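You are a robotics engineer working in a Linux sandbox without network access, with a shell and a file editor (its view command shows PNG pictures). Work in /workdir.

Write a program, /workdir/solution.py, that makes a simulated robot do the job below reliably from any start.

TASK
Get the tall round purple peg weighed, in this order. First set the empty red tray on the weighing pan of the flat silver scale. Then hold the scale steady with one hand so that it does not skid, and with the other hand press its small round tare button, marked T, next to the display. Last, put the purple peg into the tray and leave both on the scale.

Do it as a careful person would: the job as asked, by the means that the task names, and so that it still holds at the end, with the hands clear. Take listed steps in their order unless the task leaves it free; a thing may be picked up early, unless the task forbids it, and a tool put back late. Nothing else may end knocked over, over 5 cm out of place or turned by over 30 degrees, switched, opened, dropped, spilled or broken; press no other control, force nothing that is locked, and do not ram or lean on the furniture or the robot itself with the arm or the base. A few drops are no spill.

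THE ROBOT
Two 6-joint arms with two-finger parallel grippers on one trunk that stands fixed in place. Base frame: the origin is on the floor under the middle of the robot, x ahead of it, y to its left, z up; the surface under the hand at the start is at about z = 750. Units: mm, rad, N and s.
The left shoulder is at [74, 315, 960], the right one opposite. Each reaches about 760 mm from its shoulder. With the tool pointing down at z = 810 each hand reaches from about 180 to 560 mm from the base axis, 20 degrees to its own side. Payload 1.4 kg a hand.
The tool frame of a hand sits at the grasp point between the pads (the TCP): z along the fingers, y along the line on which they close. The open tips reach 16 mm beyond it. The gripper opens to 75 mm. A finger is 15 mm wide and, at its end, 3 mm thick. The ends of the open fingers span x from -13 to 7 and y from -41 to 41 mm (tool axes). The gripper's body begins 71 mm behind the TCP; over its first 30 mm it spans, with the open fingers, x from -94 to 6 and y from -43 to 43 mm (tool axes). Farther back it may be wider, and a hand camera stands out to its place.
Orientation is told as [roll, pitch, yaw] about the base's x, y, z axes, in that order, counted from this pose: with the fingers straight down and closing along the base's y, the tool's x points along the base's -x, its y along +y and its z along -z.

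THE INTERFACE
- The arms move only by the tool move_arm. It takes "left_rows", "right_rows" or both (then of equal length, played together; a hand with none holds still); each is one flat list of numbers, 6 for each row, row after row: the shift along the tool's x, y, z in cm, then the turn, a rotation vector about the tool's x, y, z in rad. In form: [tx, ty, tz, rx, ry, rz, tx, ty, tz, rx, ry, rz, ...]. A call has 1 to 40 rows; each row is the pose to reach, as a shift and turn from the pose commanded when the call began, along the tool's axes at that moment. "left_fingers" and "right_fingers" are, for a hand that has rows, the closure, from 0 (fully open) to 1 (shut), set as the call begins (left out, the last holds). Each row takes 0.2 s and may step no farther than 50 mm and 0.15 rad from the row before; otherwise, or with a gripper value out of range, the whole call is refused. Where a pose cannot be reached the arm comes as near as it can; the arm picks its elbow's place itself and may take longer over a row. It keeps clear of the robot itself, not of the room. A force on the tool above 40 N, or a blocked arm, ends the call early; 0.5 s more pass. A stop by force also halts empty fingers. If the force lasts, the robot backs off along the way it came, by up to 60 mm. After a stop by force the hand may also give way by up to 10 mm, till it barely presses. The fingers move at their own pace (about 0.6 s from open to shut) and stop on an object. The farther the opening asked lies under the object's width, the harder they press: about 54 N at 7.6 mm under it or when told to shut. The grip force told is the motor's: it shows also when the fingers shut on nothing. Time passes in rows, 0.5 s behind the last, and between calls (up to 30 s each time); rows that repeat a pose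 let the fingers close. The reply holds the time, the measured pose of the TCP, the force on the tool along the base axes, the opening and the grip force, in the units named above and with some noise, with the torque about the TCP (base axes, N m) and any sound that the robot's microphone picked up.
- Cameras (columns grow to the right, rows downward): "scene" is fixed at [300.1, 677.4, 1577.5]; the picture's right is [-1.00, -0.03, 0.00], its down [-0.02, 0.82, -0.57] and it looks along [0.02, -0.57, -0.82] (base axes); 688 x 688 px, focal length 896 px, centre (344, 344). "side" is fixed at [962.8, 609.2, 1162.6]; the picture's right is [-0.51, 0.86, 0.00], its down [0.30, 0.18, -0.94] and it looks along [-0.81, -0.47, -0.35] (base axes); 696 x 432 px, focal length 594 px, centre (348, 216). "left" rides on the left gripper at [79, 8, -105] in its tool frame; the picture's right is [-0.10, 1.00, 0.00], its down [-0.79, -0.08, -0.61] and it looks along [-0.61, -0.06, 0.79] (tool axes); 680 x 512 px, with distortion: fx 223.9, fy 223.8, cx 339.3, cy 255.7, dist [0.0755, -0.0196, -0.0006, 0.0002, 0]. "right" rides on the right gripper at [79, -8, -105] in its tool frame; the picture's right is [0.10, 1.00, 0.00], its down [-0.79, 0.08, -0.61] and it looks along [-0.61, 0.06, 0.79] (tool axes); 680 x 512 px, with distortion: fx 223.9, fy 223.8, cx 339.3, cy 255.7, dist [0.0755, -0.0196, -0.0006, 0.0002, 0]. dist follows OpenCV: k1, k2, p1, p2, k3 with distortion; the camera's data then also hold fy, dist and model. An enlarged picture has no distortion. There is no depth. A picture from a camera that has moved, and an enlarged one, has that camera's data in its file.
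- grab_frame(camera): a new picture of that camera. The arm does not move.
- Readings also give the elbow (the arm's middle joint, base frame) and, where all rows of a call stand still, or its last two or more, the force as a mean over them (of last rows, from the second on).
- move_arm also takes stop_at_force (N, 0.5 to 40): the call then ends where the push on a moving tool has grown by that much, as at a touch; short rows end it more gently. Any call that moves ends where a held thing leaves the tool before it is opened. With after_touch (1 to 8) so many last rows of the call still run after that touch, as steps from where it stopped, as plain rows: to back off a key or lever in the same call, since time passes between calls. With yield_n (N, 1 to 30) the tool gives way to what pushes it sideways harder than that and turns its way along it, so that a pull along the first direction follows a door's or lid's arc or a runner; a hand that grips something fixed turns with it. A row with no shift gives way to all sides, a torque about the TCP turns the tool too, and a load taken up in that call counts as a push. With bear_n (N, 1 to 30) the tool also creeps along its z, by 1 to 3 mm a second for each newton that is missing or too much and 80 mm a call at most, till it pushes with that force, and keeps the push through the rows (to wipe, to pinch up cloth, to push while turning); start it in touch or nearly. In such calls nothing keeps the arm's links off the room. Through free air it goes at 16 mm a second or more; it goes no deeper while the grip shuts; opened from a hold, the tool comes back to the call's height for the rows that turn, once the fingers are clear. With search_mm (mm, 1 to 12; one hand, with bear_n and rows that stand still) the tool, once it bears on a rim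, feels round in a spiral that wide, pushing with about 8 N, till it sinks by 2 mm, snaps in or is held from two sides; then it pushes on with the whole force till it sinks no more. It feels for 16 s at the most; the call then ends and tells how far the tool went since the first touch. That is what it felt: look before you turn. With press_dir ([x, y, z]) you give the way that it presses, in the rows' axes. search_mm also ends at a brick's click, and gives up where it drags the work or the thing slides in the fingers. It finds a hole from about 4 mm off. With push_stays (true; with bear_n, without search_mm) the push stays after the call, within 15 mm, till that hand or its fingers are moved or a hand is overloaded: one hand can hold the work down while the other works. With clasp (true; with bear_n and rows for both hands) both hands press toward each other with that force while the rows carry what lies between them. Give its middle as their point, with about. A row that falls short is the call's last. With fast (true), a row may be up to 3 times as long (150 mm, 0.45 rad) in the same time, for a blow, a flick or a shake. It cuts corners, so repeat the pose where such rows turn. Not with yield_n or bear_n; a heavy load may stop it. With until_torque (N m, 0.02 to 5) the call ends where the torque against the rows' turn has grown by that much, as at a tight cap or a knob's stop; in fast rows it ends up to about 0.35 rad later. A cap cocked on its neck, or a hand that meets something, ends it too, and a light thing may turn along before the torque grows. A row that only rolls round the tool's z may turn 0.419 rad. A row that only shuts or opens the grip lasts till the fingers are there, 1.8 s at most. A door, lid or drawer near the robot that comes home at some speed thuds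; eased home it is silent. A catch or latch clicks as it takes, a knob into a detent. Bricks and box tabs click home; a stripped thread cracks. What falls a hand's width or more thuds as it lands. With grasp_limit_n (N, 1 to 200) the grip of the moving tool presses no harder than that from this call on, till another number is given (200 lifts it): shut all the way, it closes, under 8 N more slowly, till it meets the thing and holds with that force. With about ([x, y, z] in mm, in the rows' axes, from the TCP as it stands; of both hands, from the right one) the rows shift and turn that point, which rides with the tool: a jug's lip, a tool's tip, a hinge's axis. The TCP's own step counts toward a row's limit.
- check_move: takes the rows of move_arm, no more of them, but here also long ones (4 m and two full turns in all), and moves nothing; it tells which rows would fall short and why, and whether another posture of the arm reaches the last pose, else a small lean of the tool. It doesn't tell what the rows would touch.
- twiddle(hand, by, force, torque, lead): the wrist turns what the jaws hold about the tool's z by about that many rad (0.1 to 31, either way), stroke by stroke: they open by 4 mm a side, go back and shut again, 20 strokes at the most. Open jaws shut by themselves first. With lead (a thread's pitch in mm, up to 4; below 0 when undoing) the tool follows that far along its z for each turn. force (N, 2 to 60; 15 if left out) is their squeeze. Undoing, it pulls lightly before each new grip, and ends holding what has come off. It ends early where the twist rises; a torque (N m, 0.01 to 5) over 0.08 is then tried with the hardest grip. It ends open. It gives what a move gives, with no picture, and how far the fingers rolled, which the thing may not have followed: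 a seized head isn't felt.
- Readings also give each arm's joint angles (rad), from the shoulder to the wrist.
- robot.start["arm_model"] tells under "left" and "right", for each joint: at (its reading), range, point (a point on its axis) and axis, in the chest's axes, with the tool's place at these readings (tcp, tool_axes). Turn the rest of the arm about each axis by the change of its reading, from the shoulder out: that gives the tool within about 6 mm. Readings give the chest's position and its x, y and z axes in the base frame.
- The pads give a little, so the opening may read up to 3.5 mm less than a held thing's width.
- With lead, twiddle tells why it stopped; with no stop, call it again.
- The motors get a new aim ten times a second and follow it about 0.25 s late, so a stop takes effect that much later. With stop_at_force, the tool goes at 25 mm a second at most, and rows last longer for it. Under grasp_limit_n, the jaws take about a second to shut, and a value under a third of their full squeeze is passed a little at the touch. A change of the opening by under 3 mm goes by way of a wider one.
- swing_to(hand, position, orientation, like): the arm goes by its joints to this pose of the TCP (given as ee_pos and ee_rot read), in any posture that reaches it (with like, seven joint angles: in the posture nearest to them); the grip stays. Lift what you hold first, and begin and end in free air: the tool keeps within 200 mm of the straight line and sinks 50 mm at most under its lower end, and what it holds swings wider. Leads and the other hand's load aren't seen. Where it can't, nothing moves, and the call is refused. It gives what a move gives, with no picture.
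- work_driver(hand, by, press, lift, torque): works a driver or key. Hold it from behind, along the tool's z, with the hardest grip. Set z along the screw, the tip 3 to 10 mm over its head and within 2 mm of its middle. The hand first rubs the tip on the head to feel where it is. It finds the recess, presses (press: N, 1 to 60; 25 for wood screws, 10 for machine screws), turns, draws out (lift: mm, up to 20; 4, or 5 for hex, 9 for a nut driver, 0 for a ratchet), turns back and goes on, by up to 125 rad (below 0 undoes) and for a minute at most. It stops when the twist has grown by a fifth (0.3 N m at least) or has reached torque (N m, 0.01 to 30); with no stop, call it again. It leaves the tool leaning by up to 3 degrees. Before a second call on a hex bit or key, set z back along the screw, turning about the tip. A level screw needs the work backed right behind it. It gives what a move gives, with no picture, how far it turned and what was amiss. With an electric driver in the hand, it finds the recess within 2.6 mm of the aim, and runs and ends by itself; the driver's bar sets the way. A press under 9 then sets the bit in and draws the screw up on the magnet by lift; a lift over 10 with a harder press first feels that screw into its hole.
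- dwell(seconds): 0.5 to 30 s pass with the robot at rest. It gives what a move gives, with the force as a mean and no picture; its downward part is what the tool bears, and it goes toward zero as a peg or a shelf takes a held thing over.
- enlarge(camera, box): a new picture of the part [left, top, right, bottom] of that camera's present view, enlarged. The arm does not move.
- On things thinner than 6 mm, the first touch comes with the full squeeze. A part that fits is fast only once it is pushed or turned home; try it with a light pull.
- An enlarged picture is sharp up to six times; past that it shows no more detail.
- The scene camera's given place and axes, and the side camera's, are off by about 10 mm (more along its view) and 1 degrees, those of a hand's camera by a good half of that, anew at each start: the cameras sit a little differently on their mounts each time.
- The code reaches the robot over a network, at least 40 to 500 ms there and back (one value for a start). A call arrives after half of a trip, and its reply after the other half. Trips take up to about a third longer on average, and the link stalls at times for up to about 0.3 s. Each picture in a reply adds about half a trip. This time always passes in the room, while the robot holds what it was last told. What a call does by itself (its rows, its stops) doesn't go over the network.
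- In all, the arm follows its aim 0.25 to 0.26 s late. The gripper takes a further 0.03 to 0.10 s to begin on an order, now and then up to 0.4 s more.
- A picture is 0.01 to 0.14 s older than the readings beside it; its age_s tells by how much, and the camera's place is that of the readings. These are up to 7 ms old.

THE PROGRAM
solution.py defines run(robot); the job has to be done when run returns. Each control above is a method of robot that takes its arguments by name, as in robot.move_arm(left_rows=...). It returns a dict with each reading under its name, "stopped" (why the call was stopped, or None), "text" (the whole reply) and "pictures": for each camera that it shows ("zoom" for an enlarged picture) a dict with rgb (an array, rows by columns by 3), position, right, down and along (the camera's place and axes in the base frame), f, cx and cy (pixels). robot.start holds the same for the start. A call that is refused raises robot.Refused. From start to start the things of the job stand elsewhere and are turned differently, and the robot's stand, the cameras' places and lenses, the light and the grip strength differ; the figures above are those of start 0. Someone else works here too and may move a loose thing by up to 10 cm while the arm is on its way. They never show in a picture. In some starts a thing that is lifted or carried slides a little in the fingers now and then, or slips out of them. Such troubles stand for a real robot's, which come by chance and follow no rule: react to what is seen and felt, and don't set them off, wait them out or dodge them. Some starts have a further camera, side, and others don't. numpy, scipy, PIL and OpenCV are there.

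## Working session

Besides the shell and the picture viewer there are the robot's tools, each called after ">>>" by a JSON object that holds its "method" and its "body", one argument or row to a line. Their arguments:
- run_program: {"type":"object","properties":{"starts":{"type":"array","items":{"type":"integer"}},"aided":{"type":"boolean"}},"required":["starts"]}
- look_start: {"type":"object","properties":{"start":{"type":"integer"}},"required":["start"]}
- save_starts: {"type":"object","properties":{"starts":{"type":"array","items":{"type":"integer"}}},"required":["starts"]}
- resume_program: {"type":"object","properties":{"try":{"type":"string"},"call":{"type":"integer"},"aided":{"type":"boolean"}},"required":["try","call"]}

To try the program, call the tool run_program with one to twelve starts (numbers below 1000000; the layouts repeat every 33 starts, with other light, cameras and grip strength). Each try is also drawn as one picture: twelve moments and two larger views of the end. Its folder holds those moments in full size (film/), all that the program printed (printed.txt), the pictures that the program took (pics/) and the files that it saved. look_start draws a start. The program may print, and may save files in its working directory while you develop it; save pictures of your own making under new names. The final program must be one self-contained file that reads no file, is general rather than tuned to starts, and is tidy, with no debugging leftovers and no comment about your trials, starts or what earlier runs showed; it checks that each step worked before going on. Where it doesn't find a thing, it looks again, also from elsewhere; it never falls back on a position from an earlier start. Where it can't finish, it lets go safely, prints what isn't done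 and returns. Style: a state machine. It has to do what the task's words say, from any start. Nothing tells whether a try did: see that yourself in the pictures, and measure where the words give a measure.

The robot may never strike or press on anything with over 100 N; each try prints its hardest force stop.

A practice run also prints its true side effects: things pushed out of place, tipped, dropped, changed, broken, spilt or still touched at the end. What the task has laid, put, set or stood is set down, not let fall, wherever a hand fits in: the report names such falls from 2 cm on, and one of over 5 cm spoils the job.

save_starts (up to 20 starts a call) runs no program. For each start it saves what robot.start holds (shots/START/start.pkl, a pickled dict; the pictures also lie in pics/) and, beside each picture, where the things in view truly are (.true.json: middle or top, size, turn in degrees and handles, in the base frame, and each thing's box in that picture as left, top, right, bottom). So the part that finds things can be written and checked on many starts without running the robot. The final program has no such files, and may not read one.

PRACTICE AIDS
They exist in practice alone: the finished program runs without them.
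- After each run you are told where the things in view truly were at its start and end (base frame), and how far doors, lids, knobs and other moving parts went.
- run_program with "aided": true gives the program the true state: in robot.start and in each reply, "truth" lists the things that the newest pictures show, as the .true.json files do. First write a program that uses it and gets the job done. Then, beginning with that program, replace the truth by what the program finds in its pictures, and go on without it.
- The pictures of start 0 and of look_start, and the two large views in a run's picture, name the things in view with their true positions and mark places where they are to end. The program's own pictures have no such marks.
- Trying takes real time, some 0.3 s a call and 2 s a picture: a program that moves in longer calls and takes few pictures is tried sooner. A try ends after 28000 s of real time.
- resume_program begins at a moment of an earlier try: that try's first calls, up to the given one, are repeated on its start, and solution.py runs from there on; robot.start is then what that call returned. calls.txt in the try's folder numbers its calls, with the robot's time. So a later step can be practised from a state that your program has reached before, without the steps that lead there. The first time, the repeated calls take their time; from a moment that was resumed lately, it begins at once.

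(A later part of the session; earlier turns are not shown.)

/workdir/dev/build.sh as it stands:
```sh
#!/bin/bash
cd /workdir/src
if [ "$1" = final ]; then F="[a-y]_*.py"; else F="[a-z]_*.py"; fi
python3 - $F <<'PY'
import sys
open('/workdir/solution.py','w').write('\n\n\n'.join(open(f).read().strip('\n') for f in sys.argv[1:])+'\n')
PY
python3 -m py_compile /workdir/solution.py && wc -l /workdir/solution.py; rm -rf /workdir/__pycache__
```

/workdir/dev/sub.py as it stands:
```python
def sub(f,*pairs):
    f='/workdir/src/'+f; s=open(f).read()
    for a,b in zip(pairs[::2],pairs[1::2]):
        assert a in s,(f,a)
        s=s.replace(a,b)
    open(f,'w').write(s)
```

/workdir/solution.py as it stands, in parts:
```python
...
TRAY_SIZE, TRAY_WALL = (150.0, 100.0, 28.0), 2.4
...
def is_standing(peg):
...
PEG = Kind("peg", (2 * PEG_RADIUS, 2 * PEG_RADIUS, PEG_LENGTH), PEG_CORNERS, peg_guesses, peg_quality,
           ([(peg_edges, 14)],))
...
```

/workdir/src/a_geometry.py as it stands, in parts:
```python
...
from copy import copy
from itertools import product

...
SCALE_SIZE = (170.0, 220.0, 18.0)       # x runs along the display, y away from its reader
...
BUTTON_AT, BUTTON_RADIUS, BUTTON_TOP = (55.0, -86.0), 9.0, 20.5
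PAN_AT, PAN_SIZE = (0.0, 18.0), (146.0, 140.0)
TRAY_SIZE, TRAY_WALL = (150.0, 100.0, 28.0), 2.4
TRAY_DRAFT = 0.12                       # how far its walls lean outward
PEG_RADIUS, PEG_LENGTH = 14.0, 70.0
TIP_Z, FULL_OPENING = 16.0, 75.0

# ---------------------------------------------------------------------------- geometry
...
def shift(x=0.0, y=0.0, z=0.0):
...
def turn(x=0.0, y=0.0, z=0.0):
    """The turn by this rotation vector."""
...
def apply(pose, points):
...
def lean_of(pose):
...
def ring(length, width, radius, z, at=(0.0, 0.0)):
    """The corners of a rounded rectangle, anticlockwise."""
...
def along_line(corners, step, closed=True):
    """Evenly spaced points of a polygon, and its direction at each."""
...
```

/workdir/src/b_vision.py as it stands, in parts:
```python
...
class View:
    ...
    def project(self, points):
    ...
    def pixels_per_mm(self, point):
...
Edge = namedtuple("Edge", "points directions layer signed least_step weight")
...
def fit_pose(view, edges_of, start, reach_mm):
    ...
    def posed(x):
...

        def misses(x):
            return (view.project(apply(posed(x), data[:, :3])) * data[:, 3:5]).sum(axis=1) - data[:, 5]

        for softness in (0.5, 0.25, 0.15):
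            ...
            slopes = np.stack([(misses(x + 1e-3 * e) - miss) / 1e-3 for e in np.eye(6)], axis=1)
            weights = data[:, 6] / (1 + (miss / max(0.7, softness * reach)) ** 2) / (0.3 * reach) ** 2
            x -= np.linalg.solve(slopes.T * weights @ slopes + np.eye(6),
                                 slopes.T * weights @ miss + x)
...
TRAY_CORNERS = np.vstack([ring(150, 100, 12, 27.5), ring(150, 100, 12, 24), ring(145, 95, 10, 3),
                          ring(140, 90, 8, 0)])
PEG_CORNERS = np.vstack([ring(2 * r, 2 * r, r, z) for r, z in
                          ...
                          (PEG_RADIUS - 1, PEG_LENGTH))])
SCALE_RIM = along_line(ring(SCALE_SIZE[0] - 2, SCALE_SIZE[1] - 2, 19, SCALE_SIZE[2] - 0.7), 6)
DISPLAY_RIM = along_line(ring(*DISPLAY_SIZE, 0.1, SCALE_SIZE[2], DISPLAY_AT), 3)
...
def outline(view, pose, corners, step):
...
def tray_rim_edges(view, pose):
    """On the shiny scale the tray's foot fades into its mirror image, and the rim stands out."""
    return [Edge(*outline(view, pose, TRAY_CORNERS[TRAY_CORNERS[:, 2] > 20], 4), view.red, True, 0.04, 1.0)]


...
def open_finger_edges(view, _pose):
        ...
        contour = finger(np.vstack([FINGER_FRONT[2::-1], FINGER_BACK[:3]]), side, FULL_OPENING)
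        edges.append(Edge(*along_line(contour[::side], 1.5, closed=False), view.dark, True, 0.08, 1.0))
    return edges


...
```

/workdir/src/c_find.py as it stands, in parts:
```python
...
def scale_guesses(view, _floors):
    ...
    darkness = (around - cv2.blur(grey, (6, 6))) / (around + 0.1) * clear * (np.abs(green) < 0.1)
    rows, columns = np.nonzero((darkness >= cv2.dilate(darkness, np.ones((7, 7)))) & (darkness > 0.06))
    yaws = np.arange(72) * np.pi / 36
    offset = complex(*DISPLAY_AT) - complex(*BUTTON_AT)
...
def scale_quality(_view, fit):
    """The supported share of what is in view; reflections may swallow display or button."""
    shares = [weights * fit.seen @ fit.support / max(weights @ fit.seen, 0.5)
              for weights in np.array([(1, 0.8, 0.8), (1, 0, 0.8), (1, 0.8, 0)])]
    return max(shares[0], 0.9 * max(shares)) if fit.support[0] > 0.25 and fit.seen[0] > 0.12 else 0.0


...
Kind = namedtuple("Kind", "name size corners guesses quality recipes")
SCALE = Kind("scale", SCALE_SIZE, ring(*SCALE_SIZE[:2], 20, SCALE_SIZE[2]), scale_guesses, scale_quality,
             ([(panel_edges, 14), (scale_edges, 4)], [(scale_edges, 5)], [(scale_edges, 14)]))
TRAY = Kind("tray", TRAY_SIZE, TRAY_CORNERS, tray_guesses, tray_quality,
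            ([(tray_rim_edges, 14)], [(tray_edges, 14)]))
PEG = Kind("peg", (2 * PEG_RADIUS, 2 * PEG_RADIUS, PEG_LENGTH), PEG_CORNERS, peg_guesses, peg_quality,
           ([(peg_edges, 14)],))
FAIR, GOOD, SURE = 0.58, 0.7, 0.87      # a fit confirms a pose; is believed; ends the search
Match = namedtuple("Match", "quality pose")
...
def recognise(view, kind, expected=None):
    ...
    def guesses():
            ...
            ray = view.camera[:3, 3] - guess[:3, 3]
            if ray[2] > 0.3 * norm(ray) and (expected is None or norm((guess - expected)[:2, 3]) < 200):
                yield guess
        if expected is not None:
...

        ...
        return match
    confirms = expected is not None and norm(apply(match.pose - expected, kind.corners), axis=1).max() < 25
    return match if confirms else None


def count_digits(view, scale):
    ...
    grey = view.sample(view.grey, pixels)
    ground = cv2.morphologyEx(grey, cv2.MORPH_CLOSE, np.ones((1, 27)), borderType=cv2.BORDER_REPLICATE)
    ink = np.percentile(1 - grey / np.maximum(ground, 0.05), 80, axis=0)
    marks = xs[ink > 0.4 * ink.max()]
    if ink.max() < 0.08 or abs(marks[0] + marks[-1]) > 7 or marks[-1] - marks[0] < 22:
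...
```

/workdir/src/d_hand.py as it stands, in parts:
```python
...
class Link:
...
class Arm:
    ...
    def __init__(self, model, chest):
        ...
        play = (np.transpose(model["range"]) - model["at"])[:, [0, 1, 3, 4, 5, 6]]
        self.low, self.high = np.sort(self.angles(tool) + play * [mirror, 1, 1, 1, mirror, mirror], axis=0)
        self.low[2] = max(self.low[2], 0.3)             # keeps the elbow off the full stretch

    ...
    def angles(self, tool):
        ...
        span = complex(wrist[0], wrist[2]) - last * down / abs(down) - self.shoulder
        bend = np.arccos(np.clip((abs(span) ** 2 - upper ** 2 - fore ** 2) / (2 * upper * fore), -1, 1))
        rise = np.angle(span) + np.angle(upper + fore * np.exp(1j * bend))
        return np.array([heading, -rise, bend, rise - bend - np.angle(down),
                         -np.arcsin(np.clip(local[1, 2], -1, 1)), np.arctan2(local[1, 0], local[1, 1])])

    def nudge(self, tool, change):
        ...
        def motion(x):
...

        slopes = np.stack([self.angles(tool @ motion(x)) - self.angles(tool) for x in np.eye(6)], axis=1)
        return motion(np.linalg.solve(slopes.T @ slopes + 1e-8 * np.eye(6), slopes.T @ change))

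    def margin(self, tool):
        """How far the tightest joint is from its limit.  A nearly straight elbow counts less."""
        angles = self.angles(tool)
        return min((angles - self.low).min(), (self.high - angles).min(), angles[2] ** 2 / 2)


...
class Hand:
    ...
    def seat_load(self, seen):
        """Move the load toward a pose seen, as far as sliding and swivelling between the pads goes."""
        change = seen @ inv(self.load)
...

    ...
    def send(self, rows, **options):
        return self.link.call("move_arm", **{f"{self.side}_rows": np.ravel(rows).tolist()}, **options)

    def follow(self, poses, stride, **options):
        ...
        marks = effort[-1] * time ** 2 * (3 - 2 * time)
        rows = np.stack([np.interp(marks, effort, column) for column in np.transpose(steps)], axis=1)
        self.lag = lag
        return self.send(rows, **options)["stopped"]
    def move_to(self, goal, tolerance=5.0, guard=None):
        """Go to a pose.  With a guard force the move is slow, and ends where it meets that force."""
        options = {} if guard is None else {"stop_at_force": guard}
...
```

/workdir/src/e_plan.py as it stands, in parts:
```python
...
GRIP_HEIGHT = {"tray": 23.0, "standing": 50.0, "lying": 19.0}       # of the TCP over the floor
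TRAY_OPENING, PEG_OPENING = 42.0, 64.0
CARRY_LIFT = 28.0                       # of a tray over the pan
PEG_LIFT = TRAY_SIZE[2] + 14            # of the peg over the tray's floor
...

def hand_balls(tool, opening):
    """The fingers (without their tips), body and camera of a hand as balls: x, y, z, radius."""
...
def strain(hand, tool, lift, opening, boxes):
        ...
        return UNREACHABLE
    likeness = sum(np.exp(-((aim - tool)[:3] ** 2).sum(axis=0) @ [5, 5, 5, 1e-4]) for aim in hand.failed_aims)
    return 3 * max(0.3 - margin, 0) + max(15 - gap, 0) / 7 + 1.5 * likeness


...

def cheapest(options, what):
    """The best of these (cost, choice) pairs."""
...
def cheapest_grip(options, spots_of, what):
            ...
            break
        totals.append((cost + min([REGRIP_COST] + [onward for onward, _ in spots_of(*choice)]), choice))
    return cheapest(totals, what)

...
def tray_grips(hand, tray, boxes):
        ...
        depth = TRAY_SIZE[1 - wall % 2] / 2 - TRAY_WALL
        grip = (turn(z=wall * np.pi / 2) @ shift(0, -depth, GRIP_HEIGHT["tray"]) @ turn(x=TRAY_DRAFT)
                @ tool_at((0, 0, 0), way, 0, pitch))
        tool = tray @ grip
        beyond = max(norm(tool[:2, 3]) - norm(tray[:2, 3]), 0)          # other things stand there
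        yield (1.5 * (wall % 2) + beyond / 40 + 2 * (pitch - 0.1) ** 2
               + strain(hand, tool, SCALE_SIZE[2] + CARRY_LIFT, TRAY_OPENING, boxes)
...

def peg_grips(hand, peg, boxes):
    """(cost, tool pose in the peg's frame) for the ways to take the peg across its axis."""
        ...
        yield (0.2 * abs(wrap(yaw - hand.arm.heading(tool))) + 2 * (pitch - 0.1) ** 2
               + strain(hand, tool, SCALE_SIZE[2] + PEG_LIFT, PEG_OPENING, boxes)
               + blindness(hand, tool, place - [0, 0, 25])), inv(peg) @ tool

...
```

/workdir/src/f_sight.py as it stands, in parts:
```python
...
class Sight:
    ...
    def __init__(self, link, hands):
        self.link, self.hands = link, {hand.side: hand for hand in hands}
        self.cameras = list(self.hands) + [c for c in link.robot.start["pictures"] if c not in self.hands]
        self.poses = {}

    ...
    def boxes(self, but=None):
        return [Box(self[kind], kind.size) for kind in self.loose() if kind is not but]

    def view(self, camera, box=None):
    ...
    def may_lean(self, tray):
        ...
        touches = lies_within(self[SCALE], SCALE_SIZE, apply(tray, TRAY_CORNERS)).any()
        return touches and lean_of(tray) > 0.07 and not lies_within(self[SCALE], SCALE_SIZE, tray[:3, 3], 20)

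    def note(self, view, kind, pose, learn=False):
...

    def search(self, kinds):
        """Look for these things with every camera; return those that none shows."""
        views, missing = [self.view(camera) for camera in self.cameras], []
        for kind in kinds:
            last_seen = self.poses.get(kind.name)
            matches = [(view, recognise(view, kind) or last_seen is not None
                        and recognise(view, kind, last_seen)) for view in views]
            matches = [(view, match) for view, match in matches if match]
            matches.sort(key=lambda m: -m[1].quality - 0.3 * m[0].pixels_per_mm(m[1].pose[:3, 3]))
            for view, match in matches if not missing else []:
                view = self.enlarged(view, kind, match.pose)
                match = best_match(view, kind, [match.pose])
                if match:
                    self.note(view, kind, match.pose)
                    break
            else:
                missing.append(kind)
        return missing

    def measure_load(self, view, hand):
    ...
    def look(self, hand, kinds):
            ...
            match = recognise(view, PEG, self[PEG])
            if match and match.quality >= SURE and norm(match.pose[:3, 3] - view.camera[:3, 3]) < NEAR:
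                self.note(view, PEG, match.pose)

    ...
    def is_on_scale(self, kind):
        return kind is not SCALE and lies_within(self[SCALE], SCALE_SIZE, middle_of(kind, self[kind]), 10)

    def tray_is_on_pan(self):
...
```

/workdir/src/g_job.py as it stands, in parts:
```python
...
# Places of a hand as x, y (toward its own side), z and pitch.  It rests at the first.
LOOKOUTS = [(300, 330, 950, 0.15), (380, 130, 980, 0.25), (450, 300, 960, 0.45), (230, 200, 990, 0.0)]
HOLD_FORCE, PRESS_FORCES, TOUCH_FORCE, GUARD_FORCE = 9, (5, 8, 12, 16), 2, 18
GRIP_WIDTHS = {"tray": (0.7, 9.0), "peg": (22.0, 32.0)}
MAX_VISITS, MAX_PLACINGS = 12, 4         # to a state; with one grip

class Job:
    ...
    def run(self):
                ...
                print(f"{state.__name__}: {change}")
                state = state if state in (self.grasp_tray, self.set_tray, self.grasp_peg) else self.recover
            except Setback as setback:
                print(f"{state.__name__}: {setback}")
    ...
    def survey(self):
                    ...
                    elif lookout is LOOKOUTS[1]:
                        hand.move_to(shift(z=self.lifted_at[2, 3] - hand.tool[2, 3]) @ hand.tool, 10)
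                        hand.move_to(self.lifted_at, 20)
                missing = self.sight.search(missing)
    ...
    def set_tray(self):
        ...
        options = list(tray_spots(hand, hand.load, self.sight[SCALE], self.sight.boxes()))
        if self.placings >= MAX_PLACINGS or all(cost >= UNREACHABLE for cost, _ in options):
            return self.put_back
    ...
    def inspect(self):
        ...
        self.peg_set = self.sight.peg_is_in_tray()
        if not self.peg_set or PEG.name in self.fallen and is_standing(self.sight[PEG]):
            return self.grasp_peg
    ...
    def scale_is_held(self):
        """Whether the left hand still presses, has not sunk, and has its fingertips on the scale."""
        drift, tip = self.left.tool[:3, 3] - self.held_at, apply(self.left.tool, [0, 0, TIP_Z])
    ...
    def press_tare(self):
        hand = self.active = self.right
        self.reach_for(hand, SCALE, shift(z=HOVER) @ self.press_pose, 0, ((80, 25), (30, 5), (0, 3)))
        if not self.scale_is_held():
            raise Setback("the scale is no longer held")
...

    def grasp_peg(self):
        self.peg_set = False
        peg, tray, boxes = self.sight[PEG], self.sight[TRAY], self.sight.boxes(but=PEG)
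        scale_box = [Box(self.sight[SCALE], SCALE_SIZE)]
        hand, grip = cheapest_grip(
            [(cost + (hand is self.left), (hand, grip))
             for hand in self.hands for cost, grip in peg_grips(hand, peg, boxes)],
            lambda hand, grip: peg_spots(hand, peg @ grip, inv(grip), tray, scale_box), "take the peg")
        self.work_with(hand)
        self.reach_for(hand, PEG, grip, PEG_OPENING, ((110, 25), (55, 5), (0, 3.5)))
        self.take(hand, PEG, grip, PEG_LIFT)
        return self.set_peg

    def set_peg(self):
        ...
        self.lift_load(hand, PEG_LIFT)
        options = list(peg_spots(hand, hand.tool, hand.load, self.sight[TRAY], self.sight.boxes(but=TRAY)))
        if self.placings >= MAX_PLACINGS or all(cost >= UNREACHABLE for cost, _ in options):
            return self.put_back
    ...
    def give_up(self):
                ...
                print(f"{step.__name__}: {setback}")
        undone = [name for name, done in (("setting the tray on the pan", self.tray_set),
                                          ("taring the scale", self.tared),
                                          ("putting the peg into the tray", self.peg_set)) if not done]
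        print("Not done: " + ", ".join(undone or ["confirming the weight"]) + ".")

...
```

```bash
cd /workdir; rm -rf old/src_before_tidy; cp -r src old/src_before_tidy; cd dev; python3 - <<'E'
from sub import sub
sub('a_geometry.py',
'PAN_AT, PAN_SIZE = (0.0, 18.0), (146.0, 140.0)','PAN_AT = (0.0, 18.0)')
sub('b_vision.py',
'''            return (view.project(apply(posed(x), data[:, :3])) * data[:, 3:5]).sum(axis=1) - data[:, 5]
''','''            pixels = view.project(apply(posed(x), data[:, :3]))
            return (pixels * data[:, 3:5]).sum(axis=1) - data[:, 5]
''',
'''            weights = data[:, 6] / (1 + (miss / max(0.7, softness * reach)) ** 2) / (0.3 * reach) ** 2
''','''            trust = 1 / (1 + (miss / max(0.7, softness * reach)) ** 2)
            weights = trust * data[:, 6] / (0.3 * reach) ** 2
''',
'''    return [Edge(*outline(view, pose, TRAY_CORNERS[TRAY_CORNERS[:, 2] > 20], 4), view.red, True, 0.04, 1.0)]
''','''    rim = TRAY_CORNERS[TRAY_CORNERS[:, 2] > 20]
    return [Edge(*outline(view, pose, rim, 4), view.red, True, 0.04, 1.0)]
''',
'''        edges.append(Edge(*along_line(contour[::side], 1.5, closed=False), view.dark, True, 0.08, 1.0))
''','''        points, directions = along_line(contour[::side], 1.5, closed=False)
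        edges.append(Edge(points, directions, view.dark, True, 0.08, 1.0))
''')
sub('c_find.py',
'''    rows, columns = np.nonzero((darkness >= cv2.dilate(darkness, np.ones((7, 7)))) & (darkness > 0.06))
''','''    is_darkest = darkness >= cv2.dilate(darkness, np.ones((7, 7)))
    rows, columns = np.nonzero(is_darkest & (darkness > 0.06))
''',
'''    shares = [weights * fit.seen @ fit.support / max(weights @ fit.seen, 0.5)
              for weights in np.array([(1, 0.8, 0.8), (1, 0, 0.8), (1, 0.8, 0)])]
    return max(shares[0], 0.9 * max(shares)) if fit.support[0] > 0.25 and fit.seen[0] > 0.12 else 0.0
''','''    if fit.support[0] <= 0.25 or fit.seen[0] <= 0.12:
        return 0.0
    shares = [weights * fit.seen @ fit.support / max(weights @ fit.seen, 0.5)
              for weights in np.array([(1, 0.8, 0.8), (1, 0, 0.8), (1, 0.8, 0)])]
    return max(shares[0], 0.9 * max(shares))
''',
'''SCALE = Kind("scale", SCALE_SIZE, ring(*SCALE_SIZE[:2], 20, SCALE_SIZE[2]), scale_guesses, scale_quality,
''','''SCALE = Kind("scale", SCALE_SIZE, SCALE_CORNERS, scale_guesses, scale_quality,
''',
'''PEG = Kind("peg", (2 * PEG_RADIUS, 2 * PEG_RADIUS, PEG_LENGTH), PEG_CORNERS, peg_guesses, peg_quality,
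           ([(peg_edges, 14)],))
''','''PEG = Kind("peg", PEG_SIZE, PEG_CORNERS, peg_guesses, peg_quality, ([(peg_edges, 14)],))
''',
'''            if ray[2] > 0.3 * norm(ray) and (expected is None or norm((guess - expected)[:2, 3]) < 200):
''','''            is_near = expected is None or norm((guess - expected)[:2, 3]) < 200
            if is_near and ray[2] > 0.3 * norm(ray):
''',
'''    confirms = expected is not None and norm(apply(match.pose - expected, kind.corners), axis=1).max() < 25
    return match if confirms else None
''','''    if expected is not None and norm(apply(match.pose - expected, kind.corners), axis=1).max() < 25:
        return match
    return None
''',
'''    ground = cv2.morphologyEx(grey, cv2.MORPH_CLOSE, np.ones((1, 27)), borderType=cv2.BORDER_REPLICATE)
''','''    ground = cv2.morphologyEx(grey, cv2.MORPH_CLOSE, np.ones((1, 27)),
                              borderType=cv2.BORDER_REPLICATE)
''')
sub('a_geometry.py',
'''PEG_RADIUS, PEG_LENGTH = 14.0, 70.0
''','''PEG_RADIUS, PEG_LENGTH = 14.0, 70.0
PEG_SIZE = (2 * PEG_RADIUS, 2 * PEG_RADIUS, PEG_LENGTH)
''')
sub('b_vision.py',
'''SCALE_RIM = along''','''SCALE_CORNERS = ring(*SCALE_SIZE[:2], 20, SCALE_SIZE[2])
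SCALE_RIM = along''')
sub('d_hand.py',
'''        self.low, self.high = np.sort(self.angles(tool) + play * [mirror, 1, 1, 1, mirror, mirror], axis=0)
''','''        limits = self.angles(tool) + play * [mirror, 1, 1, 1, mirror, mirror]
        self.low, self.high = np.sort(limits, axis=0)
''',
'''        bend = np.arccos(np.clip((abs(span) ** 2 - upper ** 2 - fore ** 2) / (2 * upper * fore), -1, 1))
''','''        cosine = (abs(span) ** 2 - upper ** 2 - fore ** 2) / (2 * upper * fore)
        bend = np.arccos(np.clip(cosine, -1, 1))
''',
'''        return np.array([heading, -rise, bend, rise - bend - np.angle(down),
                         -np.arcsin(np.clip(local[1, 2], -1, 1)), np.arctan2(local[1, 0], local[1, 1])])
''','''        swing, roll = -np.arcsin(np.clip(local[1, 2], -1, 1)), np.arctan2(local[1, 0], local[1, 1])
        return np.array([heading, -rise, bend, rise - bend - np.angle(down), swing, roll])
''',
'''        slopes = np.stack([self.angles(tool @ motion(x)) - self.angles(tool) for x in np.eye(6)], axis=1)
''','''        angles = self.angles(tool)
        slopes = np.transpose([self.angles(tool @ motion(x)) - angles for x in np.eye(6)])
''',
'''"""Move the load toward a pose seen, as far as sliding and swivelling between the pads goes."""''',
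'''"""Move the load toward a pose seen, as far as it can slide and swivel between the pads."""''',
'''        return self.link.call("move_arm", **{f"{self.side}_rows": np.ravel(rows).tolist()}, **options)
''','''        options[f"{self.side}_rows"] = np.ravel(rows).tolist()
        return self.link.call("move_arm", **options)
''',
'''        rows = np.stack([np.interp(marks, effort, column) for column in np.transpose(steps)], axis=1)
''','''        rows = np.transpose([np.interp(marks, effort, column) for column in np.transpose(steps)])
''',
'''"""Go to a pose.  With a guard force the move is slow, and ends where it meets that force."""''',
'''"""Go to a pose.  With a guard force the move is slow, and ends where it meets that."""''')
sub('e_plan.py',
'''    likeness = sum(np.exp(-((aim - tool)[:3] ** 2).sum(axis=0) @ [5, 5, 5, 1e-4]) for aim in hand.failed_aims)
''','''    likeness = sum(np.exp(-((aim - tool)[:3] ** 2).sum(axis=0) @ [5, 5, 5, 1e-4])
                   for aim in hand.failed_aims)
''',
'''        totals.append((cost + min([REGRIP_COST] + [onward for onward, _ in spots_of(*choice)]), choice))
''','''        onward = min([REGRIP_COST] + [spot_cost for spot_cost, _ in spots_of(*choice)])
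        totals.append((cost + onward, choice))
''',
'''        grip = (turn(z=wall * np.pi / 2) @ shift(0, -depth, GRIP_HEIGHT["tray"]) @ turn(x=TRAY_DRAFT)
                @ tool_at((0, 0, 0), way, 0, pitch))
''','''        grip = (turn(z=wall * np.pi / 2) @ shift(0, -depth, GRIP_HEIGHT["tray"])
                @ turn(x=TRAY_DRAFT) @ tool_at((0, 0, 0), way, 0, pitch))
''',
'''        beyond = max(norm(tool[:2, 3]) - norm(tray[:2, 3]), 0)          # other things stand there
''','''        beyond = max(norm(tool[:2, 3]) - norm(tray[:2, 3]), 0)          # the near wall is preferred
''')
sub('f_sight.py',
'''        self.cameras = list(self.hands) + [c for c in link.robot.start["pictures"] if c not in self.hands]
''','''        fixed = [camera for camera in link.robot.start["pictures"] if camera not in self.hands]
        self.cameras = list(self.hands) + fixed
''',
'''        return touches and lean_of(tray) > 0.07 and not lies_within(self[SCALE], SCALE_SIZE, tray[:3, 3], 20)
''','''        is_borne = lies_within(self[SCALE], SCALE_SIZE, tray[:3, 3], 20)
        return touches and not is_borne and lean_of(tray) > 0.07
''',
'''    def search(self, kinds):
        """Look for these things with every camera; return those that none shows."""
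        views, missing = [self.view(camera) for camera in self.cameras], []
        for kind in kinds:
            last_seen = self.poses.get(kind.name)
            matches = [(view, recognise(view, kind) or last_seen is not None
                        and recognise(view, kind, last_seen)) for view in views]
            matches = [(view, match) for view, match in matches if match]
            matches.sort(key=lambda m: -m[1].quality - 0.3 * m[0].pixels_per_mm(m[1].pose[:3, 3]))
            for view, match in matches if not missing else []:
                view = self.enlarged(view, kind, match.pose)
                match = best_match(view, kind, [match.pose])
                if match:
                    self.note(view, kind, match.pose)
                    break
            else:
                missing.append(kind)
        return missing
''','''    def find(self, views, kind):
        """Find a thing in these views, and confirm it in an enlargement of the best of them."""
        sightings = []
        for view in views:
            match = recognise(view, kind)
            if not match and kind.name in self.poses:
                match = recognise(view, kind, self[kind])
            if match:
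                merit = match.quality + 0.3 * view.pixels_per_mm(match.pose[:3, 3])
                sightings.append((merit, view, match.pose))
        for _, view, pose in sorted(sightings, key=lambda sighting: -sighting[0]):
            view = self.enlarged(view, kind, pose)
            match = best_match(view, kind, [pose])
            if match:
                self.note(view, kind, match.pose)
                return True
        return False

    def search(self, kinds):
        """Find these things in turn, as each may bear the next; return those that are left."""
        views = [self.view(camera) for camera in self.cameras]
        return list(dropwhile(lambda kind: self.find(views, kind), kinds))
''',
'''            if match and match.quality >= SURE and norm(match.pose[:3, 3] - view.camera[:3, 3]) < NEAR:
''','''            if match and match.quality >= SURE and norm((match.pose - view.camera)[:3, 3]) < NEAR:
''',
'''        return kind is not SCALE and lies_within(self[SCALE], SCALE_SIZE, middle_of(kind, self[kind]), 10)
''','''        middle = middle_of(kind, self[kind])
        return kind is not SCALE and lies_within(self[SCALE], SCALE_SIZE, middle, 10)
''')
sub('a_geometry.py','from itertools import product','from itertools import dropwhile, product')
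sub('g_job.py',
'''LOOKOUTS = [(300, 330, 950, 0.15), (380, 130, 980, 0.25), (450, 300, 960, 0.45), (230, 200, 990, 0.0)]
''','''LOOKOUTS = [(300, 330, 950, 0.15), (380, 130, 980, 0.25), (450, 300, 960, 0.45), (230, 200, 990, 0)]
''',
'''MAX_VISITS, MAX_PLACINGS = 12, 4         # to a state; with one grip''','''MAX_VISITS, MAX_PLACINGS = 12, 4        # to a state; with one grip''',
'''                state = state if state in (self.grasp_tray, self.set_tray, self.grasp_peg) else self.recover
''','''                if state not in (self.grasp_tray, self.set_tray, self.grasp_peg):
                    state = self.recover
''',
'''                        hand.move_to(shift(z=self.lifted_at[2, 3] - hand.tool[2, 3]) @ hand.tool, 10)
''','''                        hand.move_to(shift(z=(self.lifted_at - hand.tool)[2, 3]) @ hand.tool, 10)
''',
'''"""Whether the left hand still presses, has not sunk, and has its fingertips on the scale."""''',
'''"""Whether the left hand still presses, has not sunk, and has its tips on the scale."""''',
'''        self.reach_for(hand, SCALE, shift(z=HOVER) @ self.press_pose, 0, ((80, 25), (30, 5), (0, 3)))
''','''        above = shift(z=HOVER) @ self.press_pose
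        self.reach_for(hand, SCALE, above, 0, ((80, 25), (30, 5), (0, 3)))
''',
'''            lambda hand, grip: peg_spots(hand, peg @ grip, inv(grip), tray, scale_box), "take the peg")
''','''            lambda hand, grip: peg_spots(hand, peg @ grip, inv(grip), tray, scale_box),
            "take the peg")
''',
'''        options = list(peg_spots(hand, hand.tool, hand.load, self.sight[TRAY], self.sight.boxes(but=TRAY)))
''','''        tray, boxes = self.sight[TRAY], self.sight.boxes(but=TRAY)
        options = list(peg_spots(hand, hand.tool, hand.load, tray, boxes))
''',
'''        undone = [name for name, done in (("setting the tray on the pan", self.tray_set),
                                          ("taring the scale", self.tared),
                                          ("putting the peg into the tray", self.peg_set)) if not done]
''','''        progress = {"setting the tray on the pan": self.tray_set, "taring the scale": self.tared,
                    "putting the peg into the tray": self.peg_set}
        undone = [name for name, done in progress.items() if not done]
''')
E
cd ..; dev/build.sh final; awk 'length>100{print FILENAME": "FNR": "length}' solution.py; python3 -c "
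import importlib.util,sys
s=importlib.util.spec_from_file_location('s','solution.py');m=importlib.util.module_from_spec(s);s.loader.exec_module(m);print('ok')"; rm -rf __pycache__; ls runs | tail -12
```

```text
1495 /workdir/solution.py
ok
016_start1
016_start14
016_start27
016_start4
016_start5
016_start9
017_start1
017_start11
017_start23
017_start27
017_start30
017_start9
```

```bash
cd /workdir; ls runs/017_start11 runs/017_start11/film; cat runs/017_start11/printed.txt; cat runs/017_start9/printed.txt
```

```text
runs/017_start11:
calls.txt
film
film.png
log.pkl
pics
printed.txt
solution.py

runs/017_start11/film:
00_0s.png
01_5s.png
02_25s.png
03_35s.png
04_47s.png
05_66s.png
06_81s.png
07_97s.png
08_109s.png
09_123s.png
10_143s.png
11_154s.png
INJECTED drop tray 0.75 0.0
set_tray: the left hand was stopped: what the hand held has left it
recover: the tray is not in the fingers, which read 0.0 mm
INJECTED drop peg 1.0 0.0
set_peg: the right hand was stopped: what the hand held has left it
recover: the peg is not in the fingers, which read 0.0 mm
Done: the peg is in the tray on the tared scale.
calls 122 cpu 12
grasp_tray: the tray is somewhere else
INJECTED drop tray 0.45 0.0
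set_tray: the left hand was stopped: what the hand held has left it
recover: the tray is not in the fingers, which read 0.0 mm
INJECTED drop peg 0.55 0.0
set_peg: the right hand was stopped: what the hand held has left it
recover: the peg is not in the fingers, which read 0.0 mm
set_peg: the peg stops 10 mm over its place
Done: the peg is in the tray on the tared scale.
calls 162 cpu 17
```

View /workdir/runs/017_start11/film.png

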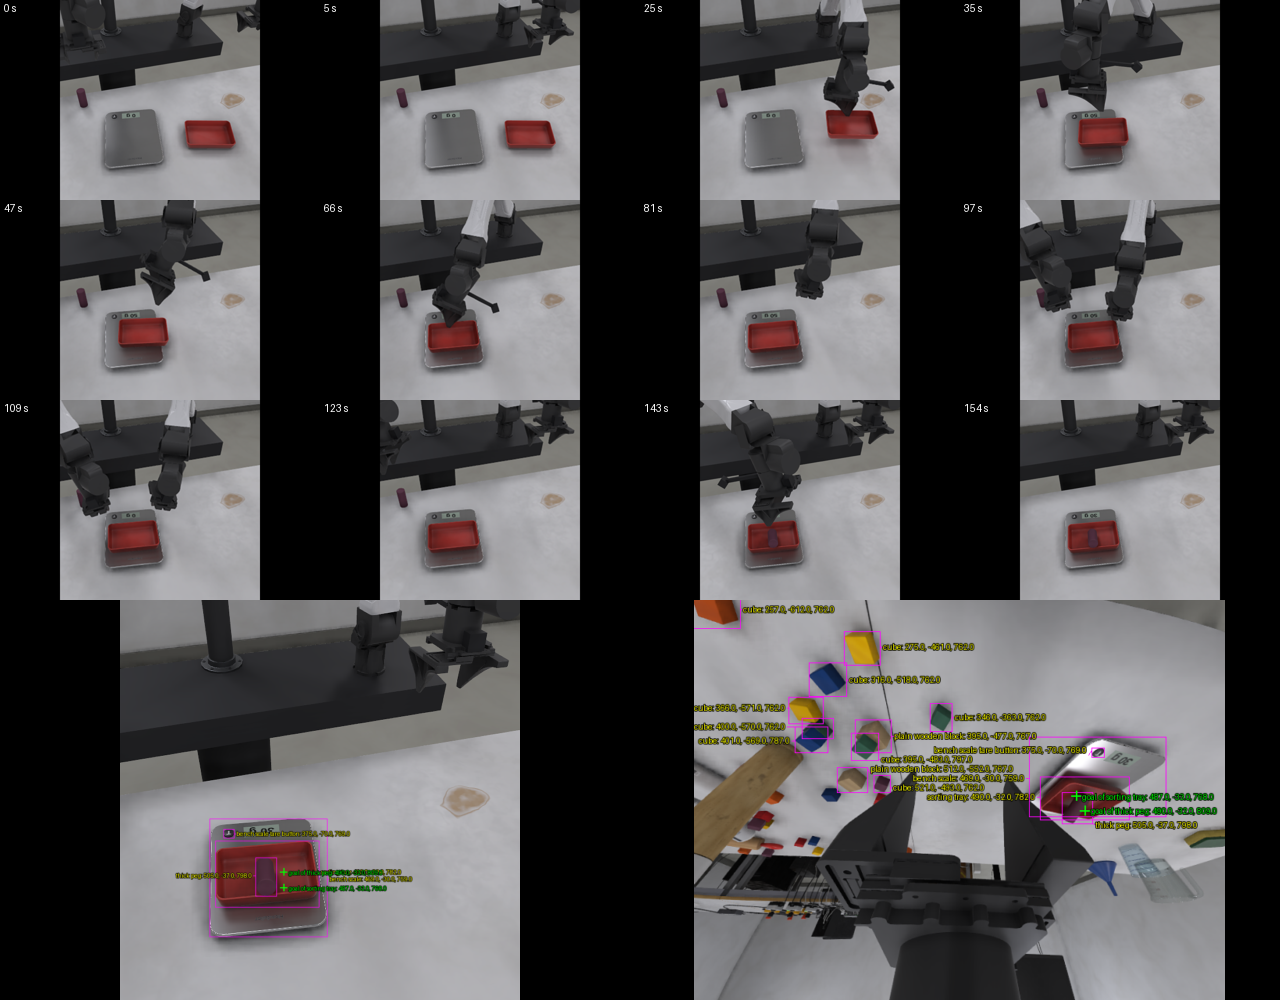

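```bash
cd /workdir/dev; python3 - <<'E'
from sub import sub
sub('e_plan.py',
'''TRAY_OPENING, PEG_OPENING = 42.0, 64.0
''','''TRAY_OPENING, PEG_OPENING, LYING_OPENING = 42.0, 64.0, 48.0
''',
'''def hand_balls(tool, opening):''','''def boxes_of(kind, pose):
    """A thing as one box, or the tray as its four walls."""
    if kind is not TRAY:
        return [Box(pose, kind.size)]
    return [Box(pose @ turn(z=wall * np.pi / 2) @ shift(y=TRAY_SIZE[1 - wall % 2] / 2 - TRAY_WALL),
                (TRAY_SIZE[wall % 2], 2 * TRAY_WALL, TRAY_SIZE[2])) for wall in range(4)]


def hand_balls(tool, opening):''',
'''def cheapest(options, what):''','''def is_possible(options):
    return any(cost < UNREACHABLE for cost, _ in options)


def cheapest(options, what):''',
'''def peg_grips(hand, peg, boxes):''','''def opening_for(peg):
    return PEG_OPENING if is_standing(peg) else LYING_OPENING


def peg_grips(hand, peg, boxes):''',
'''strain(hand, tool, SCALE_SIZE[2] + PEG_LIFT, PEG_OPENING, boxes)
               + blindness(hand, tool, place''','''strain(hand, tool, SCALE_SIZE[2] + PEG_LIFT, opening_for(peg), boxes)
               + blindness(hand, tool, place''')
sub('f_sight.py',
'''        return [Box(self[kind], kind.size) for kind in self.loose() if kind is not but]
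''','''        kinds = [kind for kind in self.loose() if kind is not but]
        return [box for kind in kinds for box in boxes_of(kind, self[kind])]
''')
sub('g_job.py',
'all(cost >= UNREACHABLE for cost, _ in options)','not is_possible(options)',
'''PEG.name in self.fallen and is_standing(self.sight[PEG]):''','''PEG.name in self.fallen and is_possible(self.peg_options()):''',
'''    def grasp_peg(self):
        self.peg_set = False
        peg, tray, boxes = self.sight[PEG], self.sight[TRAY], self.sight.boxes(but=PEG)
        scale_box = [Box(self.sight[SCALE], SCALE_SIZE)]
        hand, grip = cheapest_grip(
            [(cost + (hand is self.left), (hand, grip))
             for hand in self.hands for cost, grip in peg_grips(hand, peg, boxes)],
            lambda hand, grip: peg_spots(hand, peg @ grip, inv(grip), tray, scale_box),
            "take the peg")
        self.work_with(hand)
        self.reach_for(hand, PEG, grip, PEG_OPENING, ((110, 25), (55, 5), (0, 3.5)))
''','''    def peg_options(self):
        peg, boxes = self.sight[PEG], self.sight.boxes(but=PEG)
        return [(cost + (hand is self.left), (hand, grip))
                for hand in self.hands for cost, grip in peg_grips(hand, peg, boxes)]

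    def grasp_peg(self):
        self.peg_set = False
        peg, tray, boxes = self.sight[PEG], self.sight[TRAY], boxes_of(SCALE, self.sight[SCALE])
        hand, grip = cheapest_grip(
            self.peg_options(),
            lambda hand, grip: peg_spots(hand, peg @ grip, inv(grip), tray, boxes), "take the peg")
        self.work_with(hand)
        self.reach_for(hand, PEG, grip, opening_for(peg), ((110, 25), (55, 5), (0, 3.5)))
''')
E
cd ..; dev/build.sh; sed "s/^FRACS=.*/FRACS={'tray':[-1],'peg':[0.85,0.92,1.0]}/" dev/drop_tail.py >> solution.py; tail -12 solution.py
```

```text
1542 /workdir/solution.py
                    rep['stopped']='what the hand held has left it'; return rep
            return getattr(s.r,name)(**k)
        return f
FRACS={'tray':[-1],'peg':[0.85,0.92,1.0]}
def run(robot):
    d=_Drop(robot); rec=_Rec(d)
    try:
        d.J=Job(rec); d.J.run()
    except Exception:
        print(_tb.format_exc()[-700:])
    print('calls',len(rec.log),'cpu',round(_time.process_time()))
    _pickle.dump(rec.log,open('log.pkl','wb'))
```

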